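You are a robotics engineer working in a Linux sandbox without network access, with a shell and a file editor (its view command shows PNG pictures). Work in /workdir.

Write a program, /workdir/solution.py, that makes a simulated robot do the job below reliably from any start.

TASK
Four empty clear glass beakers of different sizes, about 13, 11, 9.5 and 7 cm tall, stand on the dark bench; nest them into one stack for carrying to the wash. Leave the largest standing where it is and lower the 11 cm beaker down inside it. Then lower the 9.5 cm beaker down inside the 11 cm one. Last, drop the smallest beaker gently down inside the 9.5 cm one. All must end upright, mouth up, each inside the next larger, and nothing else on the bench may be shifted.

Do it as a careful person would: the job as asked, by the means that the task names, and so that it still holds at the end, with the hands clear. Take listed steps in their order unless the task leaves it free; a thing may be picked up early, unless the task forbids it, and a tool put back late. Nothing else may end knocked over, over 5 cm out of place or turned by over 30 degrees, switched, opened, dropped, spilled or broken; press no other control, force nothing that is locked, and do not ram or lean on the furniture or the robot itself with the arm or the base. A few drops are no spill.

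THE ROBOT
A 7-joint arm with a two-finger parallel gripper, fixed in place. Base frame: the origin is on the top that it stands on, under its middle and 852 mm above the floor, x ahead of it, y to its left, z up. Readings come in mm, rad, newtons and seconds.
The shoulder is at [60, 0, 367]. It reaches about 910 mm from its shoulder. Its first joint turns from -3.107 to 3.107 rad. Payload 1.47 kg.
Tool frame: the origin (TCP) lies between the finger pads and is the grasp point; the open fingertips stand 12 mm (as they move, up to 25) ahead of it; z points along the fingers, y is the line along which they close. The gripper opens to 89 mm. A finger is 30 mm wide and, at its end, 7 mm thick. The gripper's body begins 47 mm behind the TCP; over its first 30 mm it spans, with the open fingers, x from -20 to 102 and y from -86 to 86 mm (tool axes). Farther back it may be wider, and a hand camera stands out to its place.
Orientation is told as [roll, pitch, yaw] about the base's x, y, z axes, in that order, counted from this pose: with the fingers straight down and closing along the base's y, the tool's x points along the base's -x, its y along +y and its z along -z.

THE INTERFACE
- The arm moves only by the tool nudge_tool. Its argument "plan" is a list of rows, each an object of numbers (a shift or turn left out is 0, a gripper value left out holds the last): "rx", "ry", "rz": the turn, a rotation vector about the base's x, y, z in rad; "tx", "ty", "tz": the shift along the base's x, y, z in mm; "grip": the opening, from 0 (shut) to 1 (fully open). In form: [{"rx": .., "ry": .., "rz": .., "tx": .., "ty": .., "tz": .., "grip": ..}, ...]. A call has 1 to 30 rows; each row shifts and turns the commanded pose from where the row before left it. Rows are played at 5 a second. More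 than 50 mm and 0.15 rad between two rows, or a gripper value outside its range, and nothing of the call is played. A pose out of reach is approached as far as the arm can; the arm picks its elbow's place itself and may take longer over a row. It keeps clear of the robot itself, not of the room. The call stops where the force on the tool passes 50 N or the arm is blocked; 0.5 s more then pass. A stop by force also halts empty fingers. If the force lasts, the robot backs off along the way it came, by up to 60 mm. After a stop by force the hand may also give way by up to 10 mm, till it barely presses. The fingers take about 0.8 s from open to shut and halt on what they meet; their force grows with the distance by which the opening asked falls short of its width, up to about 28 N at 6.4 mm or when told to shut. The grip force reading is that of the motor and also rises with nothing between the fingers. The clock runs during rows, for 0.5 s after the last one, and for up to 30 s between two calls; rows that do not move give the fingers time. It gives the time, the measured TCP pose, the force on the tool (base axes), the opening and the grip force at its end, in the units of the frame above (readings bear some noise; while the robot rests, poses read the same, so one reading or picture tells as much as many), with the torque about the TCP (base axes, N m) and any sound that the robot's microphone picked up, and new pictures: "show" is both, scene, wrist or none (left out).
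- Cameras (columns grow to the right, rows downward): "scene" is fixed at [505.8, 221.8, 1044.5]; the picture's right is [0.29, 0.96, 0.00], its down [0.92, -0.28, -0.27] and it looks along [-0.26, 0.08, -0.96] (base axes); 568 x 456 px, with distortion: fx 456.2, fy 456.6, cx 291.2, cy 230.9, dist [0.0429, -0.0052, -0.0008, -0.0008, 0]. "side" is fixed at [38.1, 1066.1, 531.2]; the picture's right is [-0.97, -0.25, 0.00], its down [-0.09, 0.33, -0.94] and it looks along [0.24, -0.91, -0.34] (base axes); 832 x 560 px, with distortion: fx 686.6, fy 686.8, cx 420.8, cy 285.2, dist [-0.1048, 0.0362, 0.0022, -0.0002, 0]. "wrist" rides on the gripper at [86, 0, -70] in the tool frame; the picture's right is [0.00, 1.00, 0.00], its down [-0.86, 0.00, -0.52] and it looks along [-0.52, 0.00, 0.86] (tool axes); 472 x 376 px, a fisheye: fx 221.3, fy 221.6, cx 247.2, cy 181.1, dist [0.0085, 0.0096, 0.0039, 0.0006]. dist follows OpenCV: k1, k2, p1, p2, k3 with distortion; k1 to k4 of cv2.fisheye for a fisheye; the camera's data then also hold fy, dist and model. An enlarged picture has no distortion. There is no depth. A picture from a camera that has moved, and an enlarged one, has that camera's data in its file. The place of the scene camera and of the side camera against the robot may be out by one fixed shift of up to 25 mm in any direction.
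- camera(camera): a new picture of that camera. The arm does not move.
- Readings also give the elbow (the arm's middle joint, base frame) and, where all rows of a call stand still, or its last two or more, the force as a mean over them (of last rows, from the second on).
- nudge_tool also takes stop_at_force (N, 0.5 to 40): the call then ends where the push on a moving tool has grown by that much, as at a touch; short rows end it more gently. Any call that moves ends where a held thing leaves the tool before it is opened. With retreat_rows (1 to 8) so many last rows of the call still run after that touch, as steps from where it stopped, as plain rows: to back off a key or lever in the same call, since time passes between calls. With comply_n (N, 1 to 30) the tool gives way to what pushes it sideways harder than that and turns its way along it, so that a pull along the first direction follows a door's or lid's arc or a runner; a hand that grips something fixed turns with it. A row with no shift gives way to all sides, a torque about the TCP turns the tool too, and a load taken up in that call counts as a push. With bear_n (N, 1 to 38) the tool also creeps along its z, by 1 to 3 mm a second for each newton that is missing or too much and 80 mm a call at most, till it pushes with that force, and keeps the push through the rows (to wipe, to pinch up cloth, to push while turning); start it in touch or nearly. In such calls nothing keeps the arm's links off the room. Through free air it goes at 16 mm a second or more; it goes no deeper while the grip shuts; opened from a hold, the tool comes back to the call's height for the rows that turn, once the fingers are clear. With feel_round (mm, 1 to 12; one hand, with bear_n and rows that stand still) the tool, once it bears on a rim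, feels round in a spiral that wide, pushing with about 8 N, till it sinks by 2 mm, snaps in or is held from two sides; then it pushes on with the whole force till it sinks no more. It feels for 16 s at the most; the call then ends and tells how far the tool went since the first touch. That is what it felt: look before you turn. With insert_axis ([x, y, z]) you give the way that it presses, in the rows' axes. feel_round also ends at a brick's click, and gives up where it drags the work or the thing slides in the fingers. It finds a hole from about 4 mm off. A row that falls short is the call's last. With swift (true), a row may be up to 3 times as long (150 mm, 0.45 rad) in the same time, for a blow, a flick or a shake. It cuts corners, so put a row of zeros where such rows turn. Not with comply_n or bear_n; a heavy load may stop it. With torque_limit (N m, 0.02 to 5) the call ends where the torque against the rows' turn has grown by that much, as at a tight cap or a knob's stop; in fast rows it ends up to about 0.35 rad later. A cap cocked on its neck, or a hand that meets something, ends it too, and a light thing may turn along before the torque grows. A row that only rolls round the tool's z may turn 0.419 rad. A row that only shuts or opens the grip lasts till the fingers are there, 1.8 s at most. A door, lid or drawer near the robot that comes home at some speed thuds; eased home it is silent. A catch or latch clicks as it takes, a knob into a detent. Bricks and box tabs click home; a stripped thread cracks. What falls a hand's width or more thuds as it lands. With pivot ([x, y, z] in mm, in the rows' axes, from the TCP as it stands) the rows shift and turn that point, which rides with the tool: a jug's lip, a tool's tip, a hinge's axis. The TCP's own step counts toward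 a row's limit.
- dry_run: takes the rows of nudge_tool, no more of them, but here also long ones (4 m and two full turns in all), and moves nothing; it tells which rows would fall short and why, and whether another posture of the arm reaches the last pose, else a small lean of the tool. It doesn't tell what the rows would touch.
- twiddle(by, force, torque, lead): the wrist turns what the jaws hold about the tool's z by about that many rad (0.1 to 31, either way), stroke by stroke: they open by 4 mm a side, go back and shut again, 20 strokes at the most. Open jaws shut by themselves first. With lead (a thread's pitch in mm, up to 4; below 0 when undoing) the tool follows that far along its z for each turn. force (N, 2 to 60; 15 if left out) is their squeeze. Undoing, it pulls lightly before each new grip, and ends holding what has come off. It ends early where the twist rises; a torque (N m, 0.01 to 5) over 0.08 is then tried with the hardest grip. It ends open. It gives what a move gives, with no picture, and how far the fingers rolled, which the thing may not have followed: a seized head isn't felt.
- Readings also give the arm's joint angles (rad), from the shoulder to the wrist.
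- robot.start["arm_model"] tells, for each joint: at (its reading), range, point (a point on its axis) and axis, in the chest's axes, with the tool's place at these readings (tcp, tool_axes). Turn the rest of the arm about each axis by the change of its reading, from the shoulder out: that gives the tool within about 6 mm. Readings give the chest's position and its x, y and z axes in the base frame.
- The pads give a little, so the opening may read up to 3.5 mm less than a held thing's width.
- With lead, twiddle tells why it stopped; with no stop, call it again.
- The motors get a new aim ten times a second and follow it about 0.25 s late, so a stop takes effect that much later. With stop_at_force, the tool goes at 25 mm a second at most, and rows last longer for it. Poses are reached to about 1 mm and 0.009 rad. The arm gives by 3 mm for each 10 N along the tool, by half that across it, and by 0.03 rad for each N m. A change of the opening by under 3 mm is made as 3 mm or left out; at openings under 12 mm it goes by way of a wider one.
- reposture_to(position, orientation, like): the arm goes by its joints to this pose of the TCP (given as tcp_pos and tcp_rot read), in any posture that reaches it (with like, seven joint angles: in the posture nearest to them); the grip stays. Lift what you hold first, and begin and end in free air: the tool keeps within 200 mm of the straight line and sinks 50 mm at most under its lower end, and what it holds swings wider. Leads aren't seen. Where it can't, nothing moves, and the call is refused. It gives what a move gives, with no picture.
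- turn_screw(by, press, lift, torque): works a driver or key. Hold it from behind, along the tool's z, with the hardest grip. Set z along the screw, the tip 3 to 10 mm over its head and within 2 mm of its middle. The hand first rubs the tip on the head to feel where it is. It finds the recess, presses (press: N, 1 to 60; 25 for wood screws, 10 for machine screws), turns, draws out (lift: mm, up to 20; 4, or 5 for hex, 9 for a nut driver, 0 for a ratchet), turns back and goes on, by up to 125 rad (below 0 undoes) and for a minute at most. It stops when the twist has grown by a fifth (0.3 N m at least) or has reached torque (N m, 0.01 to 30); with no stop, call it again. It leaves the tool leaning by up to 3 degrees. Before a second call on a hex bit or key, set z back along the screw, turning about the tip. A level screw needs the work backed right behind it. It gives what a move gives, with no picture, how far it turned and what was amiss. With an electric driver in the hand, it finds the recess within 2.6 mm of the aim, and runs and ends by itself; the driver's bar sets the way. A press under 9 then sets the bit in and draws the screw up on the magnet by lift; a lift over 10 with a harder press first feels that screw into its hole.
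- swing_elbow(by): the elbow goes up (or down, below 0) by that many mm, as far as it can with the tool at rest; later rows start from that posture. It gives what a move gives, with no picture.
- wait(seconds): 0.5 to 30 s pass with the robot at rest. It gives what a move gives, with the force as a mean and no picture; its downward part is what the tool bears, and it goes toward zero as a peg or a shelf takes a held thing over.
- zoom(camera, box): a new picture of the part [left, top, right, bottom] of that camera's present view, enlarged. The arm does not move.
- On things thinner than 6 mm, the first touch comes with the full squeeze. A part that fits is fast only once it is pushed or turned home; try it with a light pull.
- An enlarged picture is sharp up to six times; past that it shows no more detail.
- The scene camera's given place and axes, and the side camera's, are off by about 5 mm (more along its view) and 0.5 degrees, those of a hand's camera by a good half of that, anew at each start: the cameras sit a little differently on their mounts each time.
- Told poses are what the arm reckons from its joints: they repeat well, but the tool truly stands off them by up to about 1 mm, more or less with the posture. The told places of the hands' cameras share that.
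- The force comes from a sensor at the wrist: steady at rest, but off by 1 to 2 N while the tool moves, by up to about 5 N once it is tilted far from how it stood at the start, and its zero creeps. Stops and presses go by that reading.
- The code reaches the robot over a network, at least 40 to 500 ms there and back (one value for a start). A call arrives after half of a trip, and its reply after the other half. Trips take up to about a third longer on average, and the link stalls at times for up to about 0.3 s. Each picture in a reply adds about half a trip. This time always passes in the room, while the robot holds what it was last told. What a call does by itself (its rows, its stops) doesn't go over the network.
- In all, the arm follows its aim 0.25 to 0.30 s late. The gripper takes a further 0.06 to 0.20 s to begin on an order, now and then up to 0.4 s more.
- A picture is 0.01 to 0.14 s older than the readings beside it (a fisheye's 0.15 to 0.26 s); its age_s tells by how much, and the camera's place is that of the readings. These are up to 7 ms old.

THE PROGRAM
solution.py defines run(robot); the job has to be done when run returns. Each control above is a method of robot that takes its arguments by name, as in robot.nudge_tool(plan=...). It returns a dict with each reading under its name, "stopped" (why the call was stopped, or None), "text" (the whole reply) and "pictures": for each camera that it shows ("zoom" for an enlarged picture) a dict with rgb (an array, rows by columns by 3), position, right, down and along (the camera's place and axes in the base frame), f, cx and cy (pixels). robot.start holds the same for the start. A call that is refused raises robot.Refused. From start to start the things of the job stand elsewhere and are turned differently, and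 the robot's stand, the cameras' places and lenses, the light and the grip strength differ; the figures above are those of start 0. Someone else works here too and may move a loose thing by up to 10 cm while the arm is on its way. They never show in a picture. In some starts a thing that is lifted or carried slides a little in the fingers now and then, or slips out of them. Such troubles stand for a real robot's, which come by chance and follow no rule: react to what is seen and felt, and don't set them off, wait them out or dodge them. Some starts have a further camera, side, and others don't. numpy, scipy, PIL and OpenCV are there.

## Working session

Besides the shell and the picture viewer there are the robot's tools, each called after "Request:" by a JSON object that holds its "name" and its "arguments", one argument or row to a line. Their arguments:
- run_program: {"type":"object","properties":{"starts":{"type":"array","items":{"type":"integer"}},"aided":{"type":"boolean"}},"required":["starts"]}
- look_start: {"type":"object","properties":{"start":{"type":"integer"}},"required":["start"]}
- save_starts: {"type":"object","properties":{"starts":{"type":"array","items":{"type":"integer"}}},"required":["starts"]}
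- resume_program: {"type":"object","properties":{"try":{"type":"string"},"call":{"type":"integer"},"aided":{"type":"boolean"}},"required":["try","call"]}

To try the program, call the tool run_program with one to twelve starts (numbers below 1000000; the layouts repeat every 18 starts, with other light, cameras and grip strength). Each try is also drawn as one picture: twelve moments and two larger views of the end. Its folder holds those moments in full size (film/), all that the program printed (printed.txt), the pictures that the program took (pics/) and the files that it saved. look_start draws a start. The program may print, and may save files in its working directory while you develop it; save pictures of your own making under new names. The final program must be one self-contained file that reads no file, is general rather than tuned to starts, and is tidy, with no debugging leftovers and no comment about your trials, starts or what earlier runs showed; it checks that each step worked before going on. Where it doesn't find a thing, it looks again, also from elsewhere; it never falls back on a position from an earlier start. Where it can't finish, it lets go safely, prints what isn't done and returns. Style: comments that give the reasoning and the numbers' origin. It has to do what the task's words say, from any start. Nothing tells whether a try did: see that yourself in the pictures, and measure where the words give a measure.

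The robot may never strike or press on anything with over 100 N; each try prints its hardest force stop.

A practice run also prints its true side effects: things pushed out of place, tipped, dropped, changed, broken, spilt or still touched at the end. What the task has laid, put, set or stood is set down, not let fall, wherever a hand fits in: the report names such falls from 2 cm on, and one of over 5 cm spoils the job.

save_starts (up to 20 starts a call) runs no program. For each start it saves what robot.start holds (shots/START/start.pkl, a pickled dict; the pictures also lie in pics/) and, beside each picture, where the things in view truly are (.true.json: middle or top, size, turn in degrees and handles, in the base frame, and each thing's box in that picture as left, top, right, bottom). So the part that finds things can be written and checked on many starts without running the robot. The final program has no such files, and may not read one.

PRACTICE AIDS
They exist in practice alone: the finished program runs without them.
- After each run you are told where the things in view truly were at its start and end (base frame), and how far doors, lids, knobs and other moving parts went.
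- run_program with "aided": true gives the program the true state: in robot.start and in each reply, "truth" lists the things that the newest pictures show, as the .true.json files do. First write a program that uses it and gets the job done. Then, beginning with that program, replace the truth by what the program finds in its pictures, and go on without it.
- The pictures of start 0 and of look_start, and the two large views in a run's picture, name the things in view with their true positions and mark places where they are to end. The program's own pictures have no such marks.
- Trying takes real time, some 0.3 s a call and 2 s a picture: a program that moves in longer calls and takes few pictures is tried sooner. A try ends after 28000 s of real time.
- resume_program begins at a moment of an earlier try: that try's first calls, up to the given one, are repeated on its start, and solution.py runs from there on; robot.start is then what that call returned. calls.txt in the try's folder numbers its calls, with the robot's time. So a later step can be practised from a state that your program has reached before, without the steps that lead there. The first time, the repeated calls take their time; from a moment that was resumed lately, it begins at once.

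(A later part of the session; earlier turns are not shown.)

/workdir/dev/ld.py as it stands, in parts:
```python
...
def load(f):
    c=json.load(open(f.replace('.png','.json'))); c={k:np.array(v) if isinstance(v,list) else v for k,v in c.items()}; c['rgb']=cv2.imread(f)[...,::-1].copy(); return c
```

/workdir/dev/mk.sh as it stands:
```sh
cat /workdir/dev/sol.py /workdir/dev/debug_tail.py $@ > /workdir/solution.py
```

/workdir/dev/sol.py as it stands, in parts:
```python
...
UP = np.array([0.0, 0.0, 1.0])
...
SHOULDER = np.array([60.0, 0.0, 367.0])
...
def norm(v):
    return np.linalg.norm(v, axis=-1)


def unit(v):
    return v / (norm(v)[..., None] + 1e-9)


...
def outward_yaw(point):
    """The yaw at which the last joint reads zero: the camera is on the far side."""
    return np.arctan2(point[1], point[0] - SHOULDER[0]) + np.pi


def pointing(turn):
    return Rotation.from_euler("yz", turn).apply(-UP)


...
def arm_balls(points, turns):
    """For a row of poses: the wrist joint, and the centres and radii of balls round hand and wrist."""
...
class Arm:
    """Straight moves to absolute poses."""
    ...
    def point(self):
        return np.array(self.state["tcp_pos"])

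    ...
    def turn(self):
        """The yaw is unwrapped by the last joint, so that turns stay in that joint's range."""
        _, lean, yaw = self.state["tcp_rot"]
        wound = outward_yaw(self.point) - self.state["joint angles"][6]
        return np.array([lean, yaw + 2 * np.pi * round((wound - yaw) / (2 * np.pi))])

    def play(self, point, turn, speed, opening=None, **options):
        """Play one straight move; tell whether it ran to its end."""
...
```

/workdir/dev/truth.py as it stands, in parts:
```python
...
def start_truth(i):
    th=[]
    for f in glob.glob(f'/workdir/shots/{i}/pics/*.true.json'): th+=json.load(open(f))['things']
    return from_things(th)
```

```bash
cd /workdir && head -40 runs/017_start51/log.txt | cut -c1-230; echo; grep -n -B6 -m3 blocked runs/017_start53/log.txt | cut -c1-230
```

```text
   0.0 scan_room 0.33:3[493. 233.] 0.32:0[238. 125.] 0.29:3[493. 233.] 0.26:2[295. 569.] 0.20:2[325. -49.] 0.16:1[430. 503.] 0.14:2[466. 629.] 0.12:1[430. 503.]
   0.0 plan [(0, 0.3)]
   5.8 play [401.8 346.1 396.7] err[ 0.5 -0.1  0.1] w88.9 el-0 F[0.2, 0.3, 0.4]   
   7.8 play [432.2 308.4 396.7] err[ 0.  -0.6  0.4] w88.9 el0 F[0.0, 0.0, -0.2]   
   9.8 play [462.6 270.4 343.6] err[-0.1  0.3 -0.2] w88.9 el0 F[0.4, 0.4, -0.2]   
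  11.9 play [493. 233. 290.] err[ 0.5  0.3 -0.2] w88.9 el3 F[0.4, 0.3, 0.2]   
  11.9 fit k3 span36 [517.5 231.5  -9.3] d[24.5 -1.5 -4.3] s0.83
  11.9 plan [(0, 0.3)]
  14.2 play [365.8 179.2 289.9] err[-0.6  0.   0.1] w88.9 el-11 F[0.2, 0.1, 0.1]   
  16.0 play [238. 125. 290.] err[0.8 0.  0. ] w88.9 el-13 F[0.2, 0.4, 0.1]   
  16.0 fit k0 span36 [254.9 123.7  -8.4] d[16.9 -1.3 -3.4] s0.83
  16.0 plan [(0, 0.3)]
  18.9 play [266.9 347.  290. ] err[-0.6  1.1  0. ] w88.9 el10 F[0.1, 0.4, 0.0]   
  21.3 play [295. 569. 290.] err[ 0.4 -0.7 -0.4] w88.9 el-22 F[0.6, 0.2, -0.1]   
  21.3 fit k2 span36 [317.1 571.1  -8.2] d[22.1  2.1 -3.2] s0.71
  21.3 scan_room 0.26:2[295. 569.] 0.16:1[430. 503.] 0.12:3[337. -70.] 0.12:1[430. 503.]
  21.3 plan [(0, 0.3)]
  27.4 play [341.7 445.9 289.8] err[ 0.  -0.3  0. ] w88.9 el-10 F[0.0, 0.0, 0.2]   
  29.2 play [388.  323.4 290. ] err[0.  0.1 0. ] w88.9 el-0 F[0.1, -0.3, 0.4]   
  31.6 play [388.  323.5 290. ] err[ 0.   0.5 -0.3] w88.9 el-0 F[-0.1, 0.4, 0.3]   
  34.0 play [388.  323.4 290. ] err[ 0.3 -0.6 -0.1] w88.9 el-0 F[0.4, -0.2, 0.0]   
  38.6 play [388.1 323.1 290. ] err[-0.2  1.  -0.1] w88.9 el-0 F[0.3, -0.1, 0.0]   
  40.6 play [388.  323.4 290. ] err[ 0.  -0.4  0.2] w88.9 el-1 F[-0.1, 0.0, 0.0]   
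  45.6 play [388.  323.2 290.1] err[ 0.3 -0.4  0. ] w88.9 el-0 F[0.3, 0.2, 0.4]   
  47.8 play [388.  323.4 290. ] err[0.1 0.4 0.1] w88.9 el-0 F[-0.2, -0.2, 0.0]   
  52.2 play [388.  323.6 290. ] err[0.2 0.1 0.1] w88.9 el-0 F[-0.3, 0.0, 0.5]   
  54.2 play [388.  323.4 290. ] err[0.1 0.2 0.3] w88.9 el-1 F[0.2, -0.1, 0.0]   
  54.2 scan_around 0.39:3[517. 230.] 0.39:3[517. 230.] 0.37:3[517. 230.] 0.35:0[256. 125.] 0.27:3[517. 230.] 0.26:0[256. 125.] 0.26:2[295. 569.] 0.25:1[457. 503.] 0.25:1[457. 503.] 0.25:2[319. 569.] 0.24:3[517. 233.] 0.22:1[457. 5
  54.2 plan [(0, 0.3)]
  59.6 play [422.6 413.3 290.2] err[-0.1  0.6  0.2] w88.9 el-3 F[-0.1, 0.0, 0.0]   
  62.5 play [457. 503. 290.] err[ 0.2 -0.4  0.1] w88.9 el10 F[0.2, 0.2, 0.3]   
  62.5 fit k1 span36 [455.1 504.5  -7.8] d[-1.9  1.5 -2.8] s0.80
  62.5 plan [(0, 0.3)]
  64.8 play [487.8 367.2 290.1] err[-0.1 -0.3 -0.5] w88.9 el14 F[-0.1, 0.0, 0.2]   
  66.8 play [518.4 231.8 225. ] err[-0.1  0.4  0.4] w88.9 el23 F[0.0, -0.1, 0.1]   
  68.4 play [469.3 238.3 225. ] err[-0.2  0.4  0.1] w88.9 el1 F[0.0, 0.4, 0.2]   
  68.4 fit k3 span20 [517.7 231.7  -9.3] d[-0.7 -0.1 -4.3] s0.83
  71.8 play [525.7 202.  185. ] err[-0.1 -0.4  0.7] w88.9 el37 F[0.2, 0.3, 0.0]   
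  71.8 fit k3 span20 [518.6 231.4  -7.7] d[ 0.2 -0.3 -2.7] s0.58
  74.3 play [522.  216.7 180.4] err[-0.3  1.2 -0.8] w88.9 el33 F[-0.3, -0.3, 0.3]   

1-   0.0 scan_room 0.42:3[ 856. -121.] 0.36:0[ 472. -100.] 0.34:0[ 472. -100.] 0.32:1[379. 230.] 0.26:2[595. -25.] 0.22:1[379. 230.] 0.15:3[607. 125.] 0.13:3[607. 125.]
2-   0.0 plan [(14, 0.0)]
3-   8.0 play [ 466.8 -205.3  303.5] err[0.6 0.8 0.1] w88.9 el0 F[0.2, -0.2, 0.3]   
4:  10.4 play [ 633.7 -158.9  296.7] err[-13.1  -3.9  -0.2] w88.9 el-41 F[0.1, 0.3, 0.2] ['the forearm leant on something, up to 14 N']  stopped in row 9: the arm was blocked; the commanded pose is now the measured one
5-  10.4 scan_room 0.42:3[ 856. -121.] 0.36:0[ 472. -100.] 0.34:0[ 472. -100.] 0.32:1[379. 230.] 0.31:1[379. 230.] 0.26:2[595. -25.] 0.23:1[379. 230.] 0.22:1[379. 230.] 0.15:3[607. 125.] 0.15:3[607. 125.] 0.14:3[607. 125.] 0.14:3[
6-  10.4 plan [(14, 0.0)]
7:  16.9 play [ 800.5 -112.6  290. ] err[-168.6  -44.1   11. ] w88.9 el-43 F[-0.1, 0.1, 0.0] ['the forearm leant on something, up to 31 N']  stopped in row 2: the arm was blocked (forearm on something outside); the commanded pose 
8-  16.9 scan_room 0.42:3[ 856. -121.] 0.36:0[ 472. -100.] 0.34:0[ 472. -100.] 0.32:1[379. 230.] 0.31:1[379. 230.] 0.30:1[379. 230.] 0.26:2[595. -25.] 0.24:1[379. 230.] 0.23:1[379. 230.] 0.22:1[379. 230.] 0.16:3[607. 125.] 0.15:3[
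9-  16.9 plan [(14, 0.0)]
10:  24.3 play [ 800.5 -112.6  290. ] err[-160.2  -29.8   15.6] w88.9 el-43 F[0.2, -0.1, 0.0] ['the forearm leant on something, up to 25 N']  stopped in row 2: the arm was blocked; the commanded pose is now the measured one
```

View /workdir/runs/017_start51/film.png

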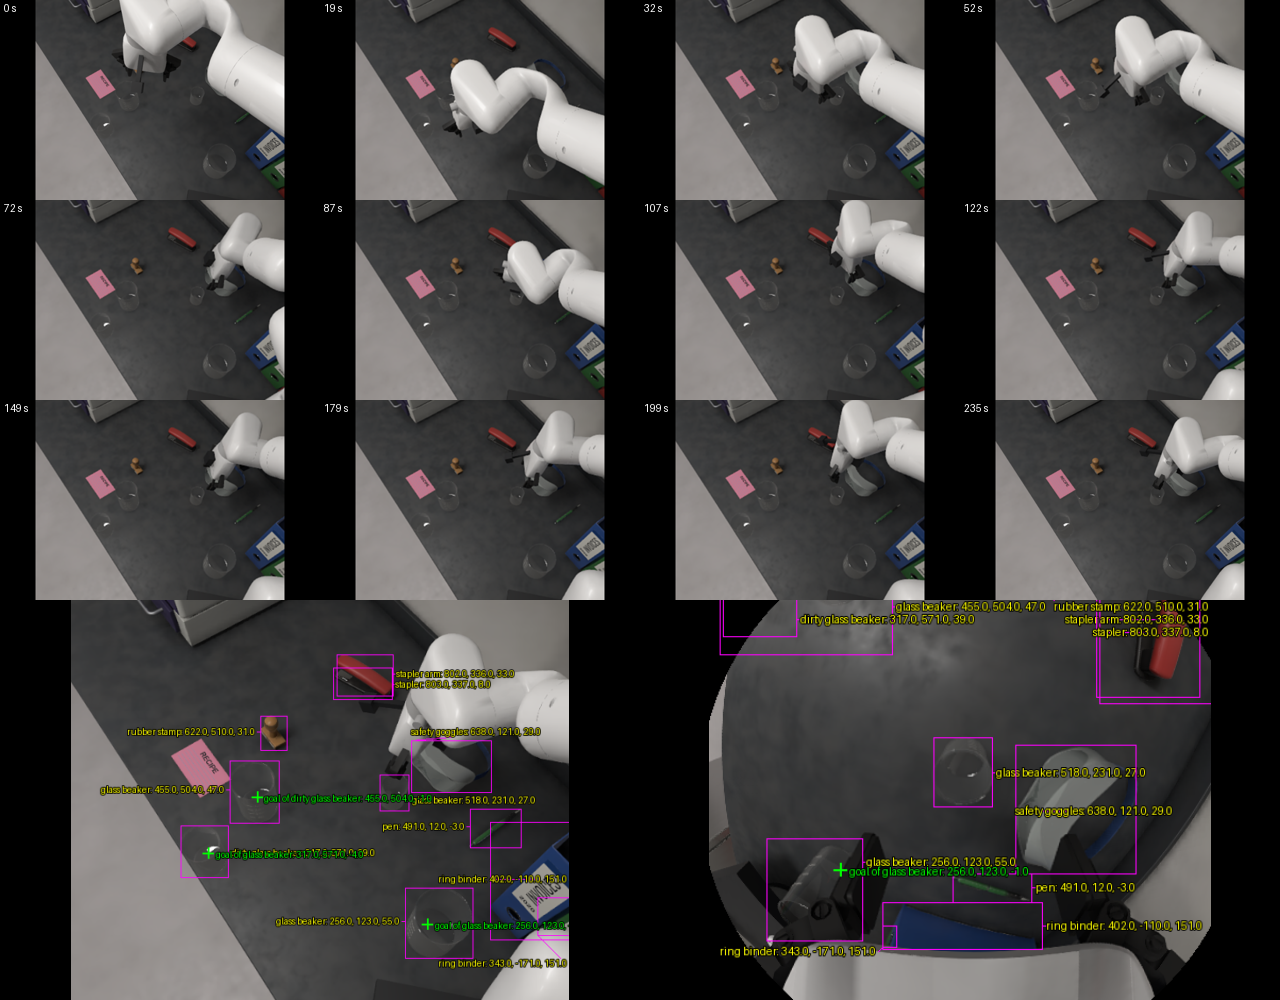

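```bash
cd /workdir && ls dev shots | tr '\n' ' '; sed -n 40,48p runs/017_start51/log.txt | cut -c1-200; python - <<'E'
import pickle,glob,json,numpy as np
s=pickle.load(open('shots/17/start.pkl','rb'))
print(s.keys()); print(json.dumps(s['arm_model'],default=lambda a:np.round(a,3).tolist()))
for i in range(36):
    try: s=pickle.load(open(f'shots/{i}/start.pkl','rb'))
    except: continue
    print(i,list(s['pictures']),s['tcp_pos'],s['joint angles'],np.round(s['pictures']['scene']['position']))
E
```

```text
dev: base.py collect.py debug_tail.py ed.py exp1.py ld.py mk.sh p1.py p2.py p3.py p4.py p5.py sm.py sol.py t1.py t2.py t3.py t4.py truth.py v1.py vis.py vm.py z1.py z2.py z3.py  shots: 0 1 10 11 12 13 14 15 16 17 18 19 2 20 21 22 23 24 25 26 27 28 29 3 30 31 32 33 34 35 4 5 6 7 8 9   74.3 play [522.  216.7 180.4] err[-0.3  1.2 -0.8] w88.9 el33 F[-0.3, -0.3, 0.3]   
  76.5 play [518.4 231.8 175. ] err[ 0.3 -0.7  0.5] w88.9 el16 F[0.2, -0.3, -0.2]   
  76.5 fit k3 span20 [516.9 231.3  -8.3] d[-1.5 -0.4 -3.3] s0.82
  79.3 play [530.5 217.2 180.2] err[0.  0.3 0.2] w88.9 el1 F[0.3, -0.2, 0.0]   
  81.6 play [542.2 203.3 185. ] err[-2.3  3.2 -0.3] w88.9 el-9 F[0.0, 0.0, -0.3] ['the forearm leant on something, up to 18 N']  stopped in row 9: the arm was blocked; the commanded pose is now the me
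  81.6 plan [(0, -0.6)]
  84.2 play [518.4 231.8 225. ] err[ 0.5 -1.4 -0.3] w88.9 el3 F[-0.1, 0.0, 0.2] ['the forearm leant on something, up to 5 N']  
  87.0 play [469.3 238.3 225. ] err[-0.7  0.1 -0.1] w88.9 el-3 F[0.1, 0.2, -0.1]   
  87.0 fit k3 span20 [518.2 232.   -8.8] d[-0.2  0.2 -3.8] s0.84
dict_keys(['stopped', 'text', 'clock', 'tcp_pos', 'tcp_rot', 'ft_force', 'wrist_torque', 'width', 'grip_force', 'joint angles', 'elbow', 'chest position', 'chest axes', 'pictures', 'arm_model'])
{"at": [0.76777, 0.05131, 0.12619, 1.69576, -0.00681, 1.39487, -2.24606], "range": [[-3.05433, 3.05433], [-2.02458, 2.05949], [-3.05433, 3.05433], [-0.05236, 3.15905], [-3.05433, 3.05433], [-1.65806, 3.10669], [-3.05433, 3.05433]], "point": [[60.0, 0.0, 0.0], [60.0, 0.0, 0.0], [70.8, 10.4, 292.7], [103.6, 51.3, 290.0], [323.4, 324.7, 306.4], [323.4, 324.7, 306.4], [371.0, 384.0, 209.4]], "axis": [[0.0, 0.0, 1.0], [-0.6946, 0.7194, 0.0], [0.0369, 0.0356, 0.9987], [-0.7795, 0.6264, 0.0065], [0.6158, 0.7682, -0.175], [-0.7803, 0.6254, -0.0002], [0.0002, -0.0001, -1.0]], "slides": [false, false, false, false, false, false, false], "tcp": [371.0, 384.0, 59.6], "tool_axes": [[-1.0, 0.0005, -0.0002], [0.0005, 1.0, -0.0001], [0.0002, -0.0001, -1.0]]}
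0 ['scene', 'wrist', 'side'] [92.7, 516.7, 403.0] [1.401, 0.133, 0.115, 1.663, -0.016, 1.346, -1.623] [ 506.  222. 1044.]
1 ['scene', 'wrist', 'side'] [343.1, 409.5, 420.0] [0.848, 0.063, 0.122, 1.702, -0.009, 1.377, -2.169] [313.   5. 988.]
2 ['scene', 'wrist', 'side'] [379.1, 99.1, 397.0] [1.136, -0.649, -0.632, 2.288, -0.37, 1.414, -2.473] [303. 384. 974.]
3 ['scene', 'wrist', 'side'] [343.6, 310.2, 424.9] [0.649, -0.204, 0.161, 1.974, 0.035, 1.368, -2.344] [ 613.  210. 1003.]
4 ['scene', 'wrist', 'side'] [461.9, 21.4, 341.3] [1.574, 1.068, -2.005, 2.159, 0.918, 1.613, 2.431] [ 221.  473. 1062.]
5 ['scene', 'wrist', 'side'] [152.2, 388.9, 342.7] [1.25, -0.244, 0.082, 2.251, 0.021, 1.133, -1.82] [ 533.   95. 1021.]
6 ['scene', 'wrist', 'side'] [128.6, 361.9, 425.3] [1.206, -0.379, 0.147, 2.129, 0.052, 1.389, -1.812] [ 275.  292. 1002.]
7 ['scene', 'wrist', 'side'] [21.6, 355.8, 417.9] [1.559, -0.414, 0.098, 2.182, 0.04, 1.374, -1.499] [386. 600. 969.]
8 ['scene', 'wrist', 'side'] [357.4, -386.6, 407.0] [-0.908, 0.028, -0.009, 1.778, 0.0, 1.333, 2.225] [ 394.  251. 1361.]
9 ['scene', 'wrist', 'side'] [319.7, 21.9, 438.0] [0.955, -0.918, -0.504, 2.321, -0.396, 1.665, -2.552] [ 374.  475. 1059.]
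10 ['scene', 'wrist', 'side'] [22.0, 510.1, 398.8] [1.55, 0.112, 0.101, 1.702, -0.012, 1.33, -1.489] [ 497.  346. 1071.]
11 ['scene', 'wrist', 'side'] [240.1, 281.4, 337.4] [0.803, -0.48, 0.173, 2.457, 0.087, 1.159, -2.22] [ 175.  482. 1365.]
12 ['scene', 'wrist', 'side'] [371.5, 384.2, 385.0] [0.773, 0.054, 0.12, 1.812, -0.009, 1.278, -2.25] [ 396.  143. 1025.]
13 ['scene', 'wrist', 'side'] [365.5, 167.8, 338.1] [1.019, -0.471, -0.452, 2.412, -0.218, 1.168, -2.445] [ 196.  603. 1272.]
14 ['scene', 'wrist', 'side'] [157.0, 433.2, 347.1] [1.234, -0.098, 0.112, 2.091, 0.012, 1.148, -1.801] [ 313.   69. 1056.]
15 ['scene', 'wrist', 'side'] [143.6, 496.1, 340.9] [1.307, 0.103, 0.099, 1.878, -0.01, 1.161, -1.731] [ 308.  228. 1058.]
16 ['scene', 'wrist', 'side'] [457.8, 69.7, 349.9] [0.466, -0.244, -0.269, 2.222, -0.07, 1.155, -2.908] [220. 365. 965.]
17 ['scene', 'wrist', 'side'] [371.4, 383.9, 426.6] [0.768, 0.051, 0.126, 1.696, -0.007, 1.395, -2.246] [ 669.  107. 1129.]
18 ['scene', 'wrist', 'side'] [351.5, 312.3, 416.5] [0.712, -0.178, 0.098, 1.976, 0.019, 1.344, -2.337] [ 143.  493. 1004.]
19 ['scene', 'wrist', 'side'] [405.4, 209.2, 359.5] [0.986, -0.262, -0.401, 2.196, -0.108, 1.19, -2.503] [264. 643. 986.]
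20 ['scene', 'wrist', 'side'] [251.3, 316.7, 353.7] [0.918, -0.356, 0.098, 2.318, 0.037, 1.176, -2.145] [291. 584. 923.]
21 ['scene', 'wrist', 'side'] [387.0, 61.9, 412.3] [1.068, -0.668, -0.642, 2.246, -0.384, 1.468, -2.564] [305. 325. 995.]
22 ['scene', 'wrist', 'side'] [275.1, 344.5, 402.2] [0.874, -0.25, 0.12, 2.082, 0.031, 1.307, -2.157] [ 359.  660. 1043.]
23 ['scene', 'wrist', 'side'] [386.3, 180.5, 401.3] [1.15, -0.429, -0.532, 2.182, -0.218, 1.342, -2.433] [ 356.  248. 1038.]
24 ['scene', 'wrist', 'side'] [105.9, 467.4, 425.8] [1.347, -0.035, 0.124, 1.796, 0.003, 1.379, -1.674] [564. 456. 946.]
25 ['scene', 'wrist', 'side'] [400.9, 230.5, 393.5] [0.855, -0.232, -0.234, 2.087, -0.056, 1.283, -2.498] [370. 649. 947.]
26 ['scene', 'wrist', 'side'] [484.9, 12.4, 378.1] [1.508, -0.663, -1.162, 2.046, -0.611, 1.428, -2.604] [ 633. -308. 1034.]
27 ['scene', 'wrist', 'side'] [405.7, 92.1, 365.3] [0.89, -0.476, -0.532, 2.318, -0.248, 1.251, -2.653] [ 604.  292. 1030.]
28 ['scene', 'wrist', 'side'] [331.6, 387.8, 396.3] [0.85, -0.021, 0.108, 1.866, 0.003, 1.297, -2.187] [ 413.  588. 1057.]
29 ['scene', 'wrist', 'side'] [-32.3, 533.0, 397.3] [1.635, 0.215, 0.122, 1.574, -0.026, 1.353, -1.382] [ 218.  478. 1097.]
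30 ['scene', 'wrist', 'side'] [159.2, 384.5, 418.5] [1.208, -0.279, 0.096, 2.065, 0.028, 1.354, -1.847] [ 511.  215. 1010.]
31 ['scene', 'wrist', 'side'] [-3.3, 376.2, 393.3] [1.625, -0.332, 0.098, 2.183, 0.033, 1.286, -1.433] [ 302.  133. 1009.]
32 ['scene', 'wrist', 'side'] [425.2, 286.9, 429.6] [0.569, -0.052, 0.094, 1.805, 0.005, 1.388, -2.478] [ 286.   64. 1412.]
33 ['scene', 'wrist', 'side'] [352.2, 128.2, 433.7] [1.079, -0.632, -0.471, 2.224, -0.274, 1.499, -2.433] [  99.  286. 1042.]
34 ['scene', 'wrist', 'side'] [392.0, -7.7, 356.3] [1.688, 1.15, -2.204, 2.339, 0.833, 1.674, 2.309] [278.  44. 977.]
35 ['scene', 'wrist', 'side'] [294.3, -258.6, 411.3] [-0.955, -0.445, 0.096, 2.225, 0.042, 1.361, 2.264] [ 659.  125. 1087.]
```

View /workdir/start0/pics/000_side.png

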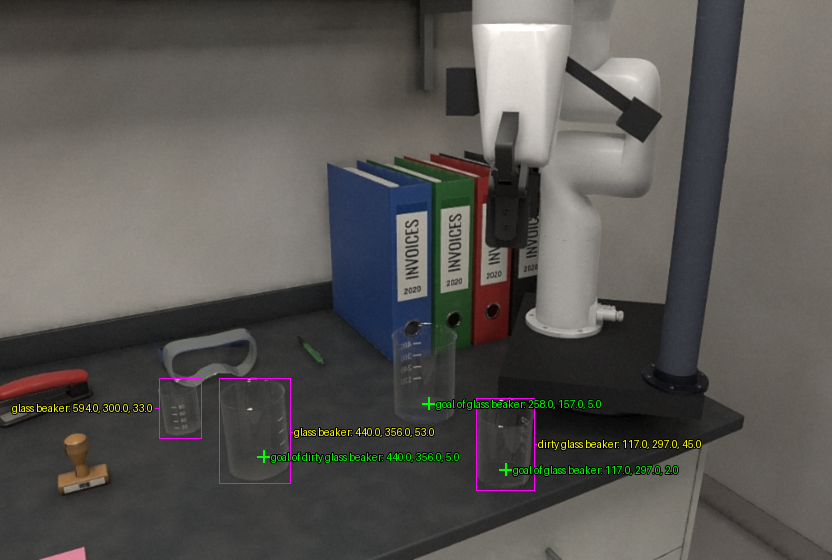

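```bash
cd /workdir && ls shots/17 shots/17/pics; python - <<'E'
import json,glob,numpy as np
print(open(glob.glob('shots/17/pics/*scene*.true.json')[0]).read()[:600])
E
cat dev/truth.py | head -40
```

```text
shots/17:
pics
start.pkl

shots/17/pics:
000_scene.json
000_scene.png
000_scene.true.json
000_side.json
000_side.png
000_side.true.json
000_wrist.json
000_wrist.png
000_wrist.true.json
{"time_s": 0.0, "things": [{"name": "glass beaker", "centre": [355.0, 230.0, 51.0], "size": [86.0, 82.0, 111.0], "yaw": 165.0, "tilt": 0, "foot_top_z": [-4.0, 107.0], "box": [300, 191, 328, 224]}, {"name": "beaker", "top": [457.0, -102.0, 0.0], "size": [66.0, 66.0], "yaw": 152.0}, {"name": "dirty glass beaker", "centre": [579.0, -24.0, 43.0], "size": [74.0, 70.0, 95.0], "yaw": -97.0, "tilt": 0, "foot_top_z": [-4.0, 91.0], "box": [230, 277, 258, 303]}, {"name": "beaker", "top": [355.0, 230.0, 0.0], "size": [57.0, 57.0], "yaw": 165.0}, {"name": "glass beaker", "centre": [843.0, -121.0, 31.0], "s
import json,glob,numpy as np
def from_things(things,B=None):
    B={} if B is None else B
    for t in things:
        if 'beaker' not in t['name']: continue
        if 'centre' in t:
            k={127:0,111:1,95:2,70:3}[int(round(t['size'][2]))]
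            B[k]=np.array([*t['centre'][:2],t['foot_top_z'][0],t['yaw'],t['tilt']])
    for t in things:
        if 'beaker' in t['name'] and 'top' in t:
            k={66:0,57:1,48:2}[int(t['size'][0])]
            if k not in B: B[k]=np.array([*t['top'][:2],t['top'][2]-4,t['yaw'],0])
    return B
def start_truth(i):
    th=[]
    for f in glob.glob(f'/workdir/shots/{i}/pics/*.true.json'): th+=json.load(open(f))['things']
    return from_things(th)
```

```bash
cd /workdir && python - <<'E'
import cv2,glob,numpy as np
ims=[cv2.imread(glob.glob(f'shots/{i}/pics/*scene.png')[0]) for i in (17,8,32,26)]
ims=[cv2.resize(i,(640,500)) for i in ims]
cv2.imwrite('/tmp/a.png',np.vstack([np.hstack(ims[:2]),np.hstack(ims[2:])]))
E
```

```text
(no output)
```

View /tmp/a.png

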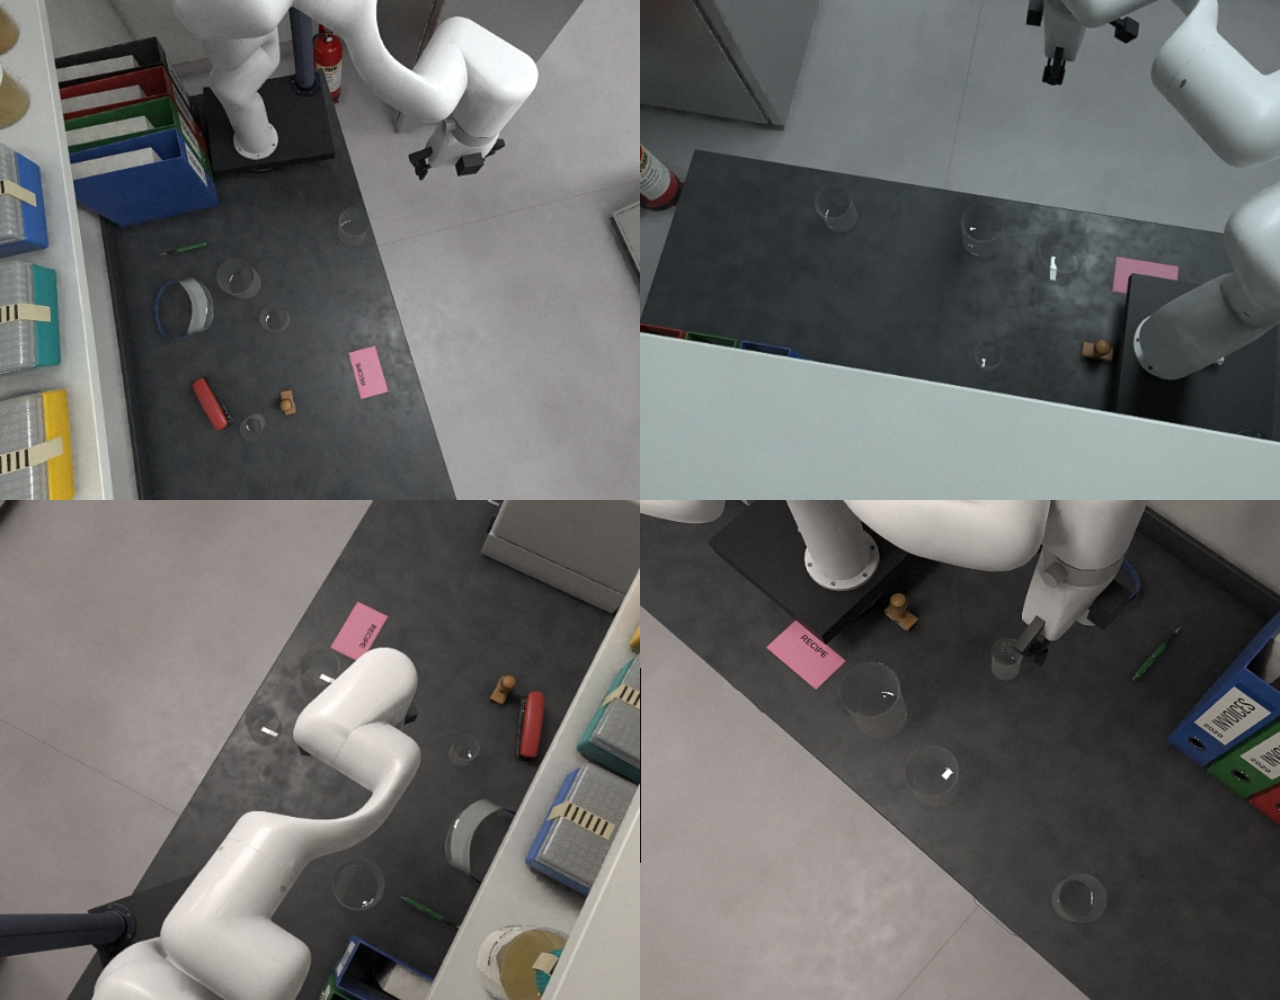

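```bash
cd /workdir && cat > dev/room.py <<'E'
import json,glob,pickle,numpy as np,sys
sys.path.insert(0,'/workdir/dev')
from truth import start_truth
def things(i):
    th={}
    for f in glob.glob(f'/workdir/shots/{i}/pics/*.true.json'):
        for t in json.load(open(f))['things']:
            if 'centre' in t: th[(t['name'],tuple(t['centre']))]=t
    return list(th.values())
def frame(i):
    """room frame: origin at goggles, u along bench (away from binders), v toward the front edge"""
    g=[t for t in things(i) if t['name']=='safety goggles']
    if not g: return None
    g=g[0]; a=np.radians(g['yaw']+180)
    return np.array(g['centre'][:2]),np.array([[np.cos(a),np.sin(a)],[-np.sin(a),np.cos(a)]]),g['foot_top_z'][0]
if __name__=='__main__':
    for i in range(36):
        F=frame(i)
        if F is None: print(i,None); continue
        o,R,z=F; T=lambda p:(R@(np.array(p[:2])-o)).round().astype(int).tolist()
        B=start_truth(i)
        print(i,'ang',round(np.degrees(np.arctan2(R[0,1],R[0,0]))),'z',z,'shoulder',T([60,0]),'beakers',[T(B[k]) for k in sorted(B)],'tcp',T(pickle.load(open(f'/workdir/shots/{i}/start.pkl','rb'))['tcp_pos']))
    o,R,z=frame(17); 
    for t in things(17): print(t['name'],(R@(np.array(t['centre'][:2])-o)).round(),t['size'],np.array(t.get('foot_top_z',0))-z)
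E
python dev/room.py
```

```text
0 None
1 None
2 ang 42 z -11.0 shoulder [-466, 325] beakers [[-98, 248], [110, 476], [-36, 461], [59, 248]] tcp [-163, 185]
3 None
4 ang 42 z -11.0 shoulder [-496, 368] beakers [[-36, 354], [143, 399], [-201, 545], [293, 219]] tcp [-183, 115]
5 None
6 None
7 None
8 None
9 None
10 None
11 None
12 None
13 ang 50 z -4.0 shoulder [-476, 373] beakers [[-132, 264], [-7, 502], [-237, 500], [-9, 232]] tcp [-151, 247]
14 None
15 None
16 ang 45 z -8.0 shoulder [-527, 360] beakers [[-129, 392], [16, 221], [-223, 234], [54, 327]] tcp [-196, 128]
17 None
18 None
19 ang 45 z -6.0 shoulder [-484, 325] beakers [[238, 341], [38, 471], [-112, 367], [262, 176]] tcp [-92, 228]
20 None
21 None
22 None
23 None
24 None
25 ang 42 z -2.0 shoulder [-502, 319] beakers [[-100, 262], [23, 383], [-40, 540], [147, 360]] tcp [-95, 262]
26 ang 180 z -5.0 shoulder [326, 298] beakers [[113, 448], [-48, 480], [-347, 476], [8, 231]] tcp [-99, 286]
27 ang 44 z -8.0 shoulder [-466, 328] beakers [[178, 341], [74, 530], [-114, 349], [283, 210]] tcp [-153, 154]
28 None
29 None
30 None
31 None
32 None
33 None
34 None
35 ang 5 z -6.0 shoulder [-419, 412] beakers [[-32, 175], [-104, 516], [97, 243], [351, 124]] tcp [-208, 134]Traceback (most recent call last):
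  File "/workdir/dev/room.py", line 23, in <module>
    o,R,z=frame(17);
    ^^^^^
TypeError: cannot unpack non-iterable NoneType object
```

```bash
cd /workdir && cat > /tmp/s1.py <<'E'
import sys; sys.path.insert(0,'/workdir/dev')
from room import *
import cv2
def ray(cam,px,off):
    h,w=cam['rgb'].shape[:2]
    p=(np.array(px,float)-off)*[w/640,h/500]
    K=np.array([[cam['f'],0,cam['cx']],[0,cam.get('fy',cam['f']),cam['cy']],[0,0,1]])
    u=cv2.undistortPoints(p.reshape(-1,1,2),K,np.array(cam.get('dist',[0]*5),float)).reshape(-1,2)
    return np.c_[u,np.ones(len(u))]@np.array([cam['right'],cam['down'],cam['along']])
data={17:((0,0),[(355,178),(456,498)],{'shelf low':[(48,0),(113,498)],'wall':[(101,222),(136,498)]}),
      8:((640,0),[(695,150),(1220,232)],{'shelf2':[(640,333),(1280,440)]}),
      32:((0,500),[(366,502),(186,792)],{'shelf low':[(638,572),(412,998)],'shelf2':[(640,815),(552,998)]})}
for i,(off,fe,ed) in data.items():
    cam=pickle.load(open(f'/workdir/shots/{i}/start.pkl','rb'))['pictures']['scene']; C=np.array(cam['position']); z=start_truth(i)[0][2]
    r=ray(cam,fe,off); P=C+r*((z-C[2])/r[:,2])[:,None]
    u=(P[1]-P[0]); u/=np.linalg.norm(u); v=np.cross([0,0,1],u)
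    if (np.array([60,0,0])-P[0])@v<0: v=-v
    print(i,'cam depth',((C-P[0])@v).round(),C[2]-z,'shoulder',((np.array([60,0,0])-P[0])@v).round(), v.round(3))
    for n,px in ed.items():
        r=ray(cam,px,off)
        print('  ',n,[(h,((C+r*((z+h-C[2])/r[:,2])[:,None]-P[0])@v).round().tolist()) for h in ((0,50) if n=='wall' else (600,625,650,950,1000))])
o,R,z=frame(35)
for t in things(35): print(t['name'],(R@(np.array(t['centre'][:2])-o)).round(),t['size'],np.array(t.get('foot_top_z',0))-z)
E
python /tmp/s1.py
```

```text
17 cam depth 211.0 1132.7 shoulder 263.0 [ 0.089 -0.996 -0.   ]
   shelf low [(600, [492.0, 499.0]), (625, [479.0, 486.0]), (650, [466.0, 472.0]), (950, [308.0, 310.0]), (1000, [281.0, 283.0])]
   wall [(0, [760.0, 769.0]), (50, [736.0, 745.0])]
8 cam depth 531.0 1367.1 shoulder 282.0 [-0.009  1.    -0.   ]
   shelf2 [(600, [463.0, 462.0]), (625, [466.0, 464.0]), (650, [468.0, 466.0]), (950, [494.0, 493.0]), (1000, [499.0, 498.0])]
32 cam depth 382.0 1412.7 shoulder 278.0 [ 0.669 -0.743  0.   ]
   shelf low [(600, [518.0, 507.0]), (625, [514.0, 503.0]), (650, [509.0, 499.0]), (950, [459.0, 453.0]), (1000, [451.0, 445.0])]
   shelf2 [(600, [646.0, 642.0]), (625, [638.0, 634.0]), (650, [630.0, 626.0]), (950, [532.0, 530.0]), (1000, [516.0, 514.0])]
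glass beaker [-104.  516.] [86.0, 82.0, 111.0] [  1. 112.]
dirty glass beaker [ 97. 243.] [74.0, 70.0, 95.0] [ 1. 96.]
glass beaker [351. 124.] [56.0, 53.0, 70.0] [ 1. 71.]
ring binder [-330.   10.] [78.0, 285.0, 318.0] [  1. 319.]
tip box [-67.  11.] [120.0, 85.0, 64.0] [651. 716.]
ring binder [-415.   10.] [78.0, 285.0, 318.0] [  1. 319.]
ring binder [-500.   11.] [78.0, 285.0, 318.0] [  1. 319.]
glass beaker [-32. 175.] [98.0, 94.0, 127.0] [  1. 128.]
tip box [79. 12.] [120.0, 85.0, 64.0] [651. 716.]
pen [-180.   30.] [142.0, 12.0, 10.0] [ 1. 11.]
safety goggles [0. 0.] [164.0, 159.0, 76.0] [ 0. 77.]
```

```bash
cd /workdir && cat > dev/armfit.py <<'E'
import sys; sys.path.insert(0,'/workdir/dev')
from room import *
import cv2
from scipy.spatial.transform import Rotation as Ro
def proj(cam,P):
    A=np.array([cam['right'],cam['down'],cam['along']]); X=(P-cam['position'])@A.T
    K=np.array([[cam['f'],0,cam['cx']],[0,cam.get('fy',cam['f']),cam['cy']],[0,0,1]])
    return cv2.projectPoints(X.reshape(-1,1,3),np.zeros(3),np.zeros(3),K,np.array(cam.get('dist',[0]*5),float))[0].reshape(-1,2),X[:,2]
# (back along forearm, right, up, radius)
L5=np.array([[0,0,0,42],[0,45,0,38],[0,75,0,40],[60,60,0,30],[120,20,0,38],[170,0,0,42]])
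L4=np.array([[230,0,0,44],[290,0,0,44],[342,0,-77,46],[342,75,-77,46]])
ims=[]
for i in map(int,sys.argv[1:]):
    s=pickle.load(open(f'/workdir/shots/{i}/start.pkl','rb')); m=s['arm_model']; cam=s['pictures']['scene']
    P=np.array(m['point'])+s['chest position']; A=np.array(m['axis'])
    im=cv2.resize(cam['rgb'][...,::-1],None,fx=2,fy=2); allp=[]
    for L,r,col in((L5,-A[5],(0,0,255)),(L4,-A[3],(255,0,0))):
        f=A[4]; u=np.cross(r,f)
        C=P[5]+L[:,:3]@np.array([-f,r,u]); px,z=proj(cam,C); allp+=list(px)
        for p,zz,rad in zip(px,z,L[:,3]): cv2.circle(im,tuple((2*p).astype(int).tolist()),int(2*rad*cam['f']/zz),col,1)
    c=2*np.mean(allp,0); ims.append(cv2.resize(cv2.getRectSubPix(im,(800,800),tuple(np.clip(c,400,np.array(im.shape[1::-1])-400).tolist())),(500,500)))
cv2.imwrite('/tmp/a.png',np.hstack(ims))
E
python dev/armfit.py 32 17 11; python - <<'E'
import sys; sys.path.insert(0,'/workdir/dev')
from truth import start_truth
for i in range(18):
    a,b=start_truth(i),start_truth(i+18)
    print(i,a[1][:2],b[1][:2],end='; ')
E
```

```text
0 [440. 356.] [440. 356.]; 1 [326. 473.] [326. 473.]; 2 [387. 497.] [388. 496.]; 3 [613. 516.] [613. 516.]; 4 [514. 450.] [514. 450.]; 5 [411. 361.] [411. 361.]; 6 [433. 511.] [433. 511.]; 7 [408. 399.] [408. 399.]; 8 [ 434. -182.] [ 434. -182.]; 9 [308. 520.] [308. 520.]; 10 [568. 553.] [568. 553.]; 11 [358. 482.] [358. 482.]; 12 [472. 486.] [472. 485.]; 13 [263. 442.] [263. 442.]; 14 [429. 538.] [429. 538.]; 15 [455. 504.] [456. 504.]; 16 [542. 285.] [542. 285.]; 17 [355. 230.] [364. 131.]; 
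```

View /tmp/a.png

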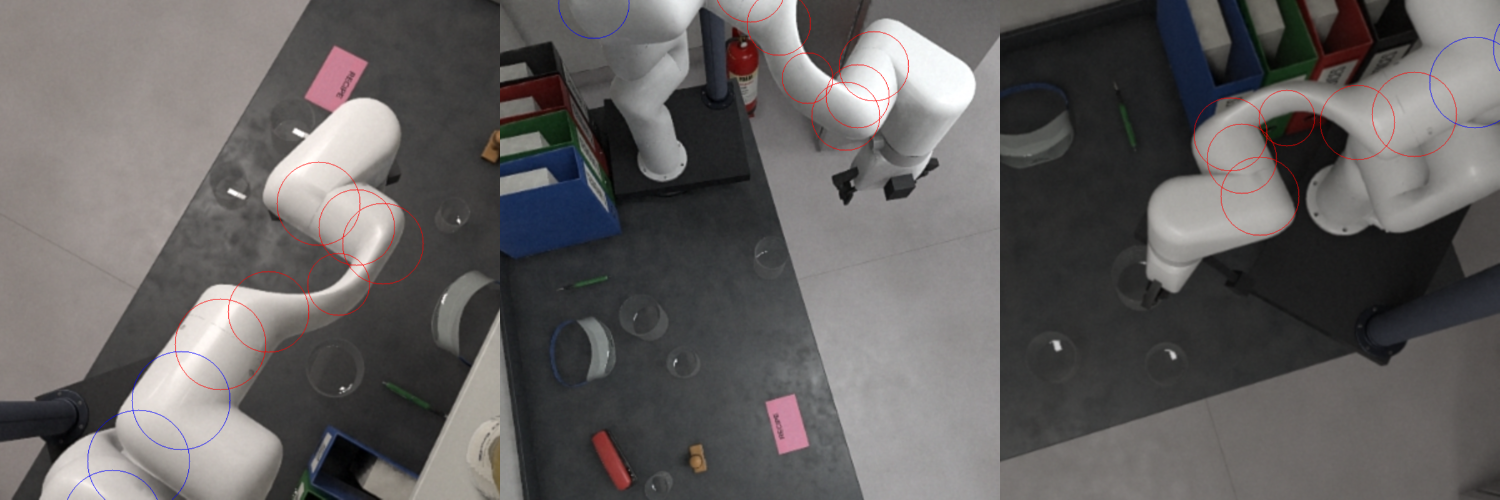

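```bash
cd /workdir && cat > /tmp/s2.py <<'E'
import sys; sys.argv=sys.argv[:1]+['32']; sys.path.insert(0,'/workdir/dev')
from armfit import *
ims=[]
for i in range(36):
  s=pickle.load(open(f'/workdir/shots/{i}/start.pkl','rb')); m=s['arm_model']
  P=np.array(m['point'])+s['chest position']; A=np.array(m['axis'])
  for n in('scene','side'):
    cam=s['pictures'][n]; px,z=proj(cam,P[3:4]); h,w=cam['rgb'].shape[:2]
    mg=min(px[0,0],px[0,1],w-px[0,0],h-px[0,1])*z[0]/cam['f']
    if mg>45:
        print(i,n,round(mg))
        im=cv2.resize(cam['rgb'][...,::-1],None,fx=2,fy=2)
        for L,r,col in((L5,-A[5],(0,0,255)),(L4,-A[3],(255,0,0))):
            f=A[4]; u=np.cross(r,f); C=P[5]+L[:,:3]@np.array([-f,r,u]); pp,zz=proj(cam,C)
            for p,z1,rad in zip(pp,zz,L[:,3]): cv2.circle(im,tuple((2*p).astype(int).tolist()),int(2*rad*cam['f']/z1),col,2)
        S=int(2*600*cam['f']/z[0]); c=2*proj(cam,(0.7*P[3]+0.3*P[5])[None])[0][0]
        ims.append((mg,cv2.resize(cv2.getRectSubPix(im,(S,S),tuple(c.tolist())),(400,400),interpolation=cv2.INTER_AREA)))
ims=[m for _,m in sorted(ims,key=lambda a:-a[0])][:4]
cv2.imwrite('/tmp/a.png',np.hstack(ims))
E
python /tmp/s2.py
```

```text
9 side 109
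10 side 98
14 scene 50
```

View /tmp/a.png

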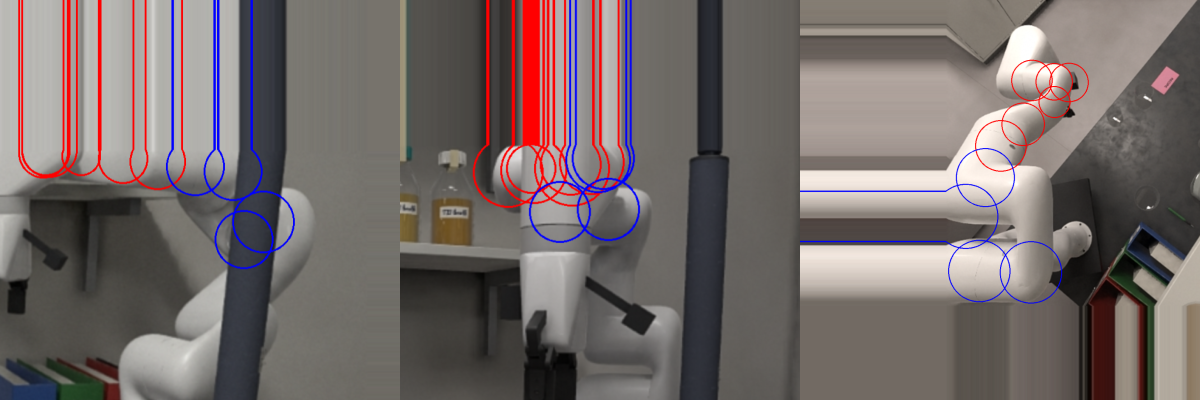

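```bash
cd /workdir && cat > /tmp/s3.py <<'E'
import sys; sys.path.insert(0,'/workdir/dev')
from sol import *
FORE=np.array([[0,0,0,42],[0,45,0,38],[0,78,0,37],[60,60,0,30],[120,20,0,38],[180,0,0,44],[245,75,0,40],[342,75,-77,44]],float)
def balls(p,turn,el):
    back=-pointing(turn); fore=unit(p+247*back-SHOULDER)
    for _ in range(6):
        right=unit(np.cross(fore,back)); wrist=p+247*back+76*np.cross(right,back)
        d=norm(wrist-SHOULDER); out=(wrist-SHOULDER)/d; left=unit(np.cross(UP,out)); up=np.cross(out,left)
        a=(d*d+297.7**2-351.2**2)/(2*d); h=np.sqrt(297.7**2-a*a); s=np.clip(el/h,-1,1)
        n=up*np.sqrt(1-s*s)+left*s; elbow=SHOULDER+a*out+h*n; side=np.cross(out,n)
        fore=Rotation.from_rotvec(-side*np.arctan(77.5/342.5)).apply(unit(wrist-elbow))
    C=np.array([wrist+b[:3]@np.array([-fore,r,np.cross(r,fore)]) for b,r in zip(FORE,[right]*5+[side]*3)])
    return C
def gap(C,g,ang,z):
    v=np.array([-np.sin(np.radians(ang)),np.cos(np.radians(ang))]); depth=575-(C[:,:2]-g)@v; h=C[:,2]-z
    return np.c_[depth,h,np.hypot(np.maximum(500-depth,0),np.maximum(np.maximum(628-h,0),0))-FORE[:,3]].round().astype(int).tolist()
if __name__=='__main__':
    p=np.array([540,206.5,185.]); print(gap(balls(p,[.29,outward_yaw([518,232])+1.8],-9),[638,121],46,-8))
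    p=np.array([620.6,-162.8,296.5]); print(gap(balls(p,[np.radians(10),outward_yaw(p)+.5],-41),[504,-275],5,-8))
    print(gap(balls(p,[np.radians(10),outward_yaw(p)+.5],0),[504,-275],5,-8))
    p=np.array([457,-102,245.]); print(gap(balls(p,[0,0],0),[504,-275],5,-8))
    p=np.array([457,-102,287.]); print(gap(balls(p,[0,0],0),[504,-275],5,-8))
    print(balls(np.array([371.4,383.9,426.6]),[0,0],0).round())
E
python /tmp/s3.py; grep -E 'play \[ ?4[567]' runs/017_start53/log.txt | cut -c1-150 | head -12
```

```text
[[470, 441, 147], [503, 430, 160], [528, 423, 168], [495, 468, 130], [446, 519, 84], [412, 564, 65], [457, 606, 8], [399, 616, 58]]
[[456, 536, 60], [499, 532, 58], [531, 530, 61], [501, 561, 37], [449, 593, 24], [417, 623, 39], [472, 640, -12], [426, 622, 31]]
[[445, 537, 64], [485, 532, 59], [515, 529, 62], [479, 561, 41], [423, 595, 46], [385, 626, 71], [432, 659, 28], [384, 640, 72]]
[[373, 500, 138], [416, 500, 115], [447, 500, 102], [415, 540, 92], [363, 580, 108], [329, 620, 127], [384, 664, 76], [342, 671, 114]]
[[373, 542, 111], [416, 542, 82], [447, 542, 64], [413, 576, 71], [359, 610, 104], [324, 644, 132], [377, 681, 83], [336, 673, 120]]
[[324. 325. 674.]
 [358. 297. 674.]
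 [384. 276. 674.]
 [333. 241. 684.]
 [265. 221. 695.]
 [212. 187. 705.]
 [230.  90. 716.]
 [161.   6. 657.]]
   8.0 play [ 466.8 -205.3  303.5] err[0.6 0.8 0.1] w88.9 el0 F[0.2, -0.2, 0.3]   
  51.4 play [ 472. -100.  290.] err[ 0.4  0.3 -0.6] w88.9 el17 F[0.1, 0.0, 0.0]   
 109.6 play [ 455.9 -103.2  183.2] err[ 0.3  0.1 -0.2] w88.9 el-1 F[0.0, 0.4, 0.1]   
 139.1 play [ 457.  -102.3  246.2] err[0.4 0.2 0.5] w49.0 el1 F[0.1, 0.0, -1.2]   
 140.4 play [ 456.5 -101.8  246.7] err[-0.3 -0.  -0.5] w49.0 el1 F[-0.1, -0.1, -1.2]   
 147.1 play [ 456.5 -101.8  105.2] err[ 0.3  0.2 -0.6] w49.3 el-2 F[0.1, 0.1, -1.1]  touch 
 148.8 play [ 456.5 -101.8   97.2] err[-0.2 -0.2  3.6] w49.3 el-6 F[-0.1, 0.0, 0.4]  touch stopped in row 5: the force on the tool changed by as much 
 152.8 play [ 456.3 -102.   145.8] err[-0.2  0.6  0.2] w28.4 el-3 F[0.3, -0.2, -0.4]   
 154.1 play [ 456.1 -101.4  183.2] err[-0.2 -0.3  0.5] w28.4 el-1 F[0.1, 0.0, -0.1]   
 155.7 play [ 457.  -101.8  183.2] err[ 0.4 -0.1 -0.9] w88.9 el-1 F[0.1, 0.0, 0.3]   
 177.6 play [ 456.6 -102.5  232.2] err[-0.3  0.   0.1] w37.4 el1 F[0.4, 0.0, -0.9]   
 178.9 play [ 456.5 -101.7  232.3] err[ 0.3  0.5 -0.5] w37.4 el1 F[0.3, 0.0, -0.8]   
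```

```bash
cd /workdir && cat > dev/exp2.py <<'E'

def run(robot):
    arm=Arm(robot); _J.append(type('J',(),dict(arm=arm,bench=0)))
    def show(t):
        s=arm.state; w=arm_balls(arm.point[None],arm.turn[None])[0][0]
        print(t,s['clock'],s['tcp_pos'],np.round(s['joint angles'],2).tolist(),'el',round((s['elbow']-SHOULDER)@unit(np.cross(UP,w-SHOULDER))),s['stopped'] or '')
    def untwist():
        q=arm.state['joint angles']; w=arm_balls(arm.point[None],arm.turn[None])[0][0]
        like=[outward_yaw(w)-np.pi,q[1]*np.cos(q[2]),0,q[3],q[4]+q[1]*np.sin(q[2]),q[5],q[6]]
        try: arm.state=robot.reposture_to(position=arm.state['tcp_pos'],orientation=arm.state['tcp_rot'],like=[float(x) for x in like]); show(' rep')
        except robot.Refused as e: print('refused',e)
    show('start')
    arm.play(np.array([300,280,arm.point[2]]),arm.turn,150); show('out'); untwist(); print(arm.state['text'][:500]); untwist()
    for p,l,r in (([300,280,290],0,0.3),([150,350,290],0,0.3),([300,550,250],0,0.3),([480,400,250],0.3,1.8),([450,200,250],0,0.3)):
        p=np.array(p,float); arm.play(p,[l,outward_yaw(p)-r],150); show('move'); untwist()
E
sh dev/mk.sh dev/exp2.py; grep -n zoom runs/017_start49/calls.txt | sed -n 9,13p; ls runs/017_start49/pics | grep png | sed -n 13,24p | tr '\n' ' '
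```

```text
26:26 32.8 s zoom
28:28 36.4 s zoom
31:31 41.5 s zoom
34:34 47.0 s zoom
36:36 50.5 s zoom
023_zoom.png 026_wrist.png 027_zoom.png 031_zoom.png 034_zoom.png 038_zoom.png 042_zoom.png 044_zoom.png 047_wrist.png 048_zoom.png 052_zoom.png 054_zoom.png 
```

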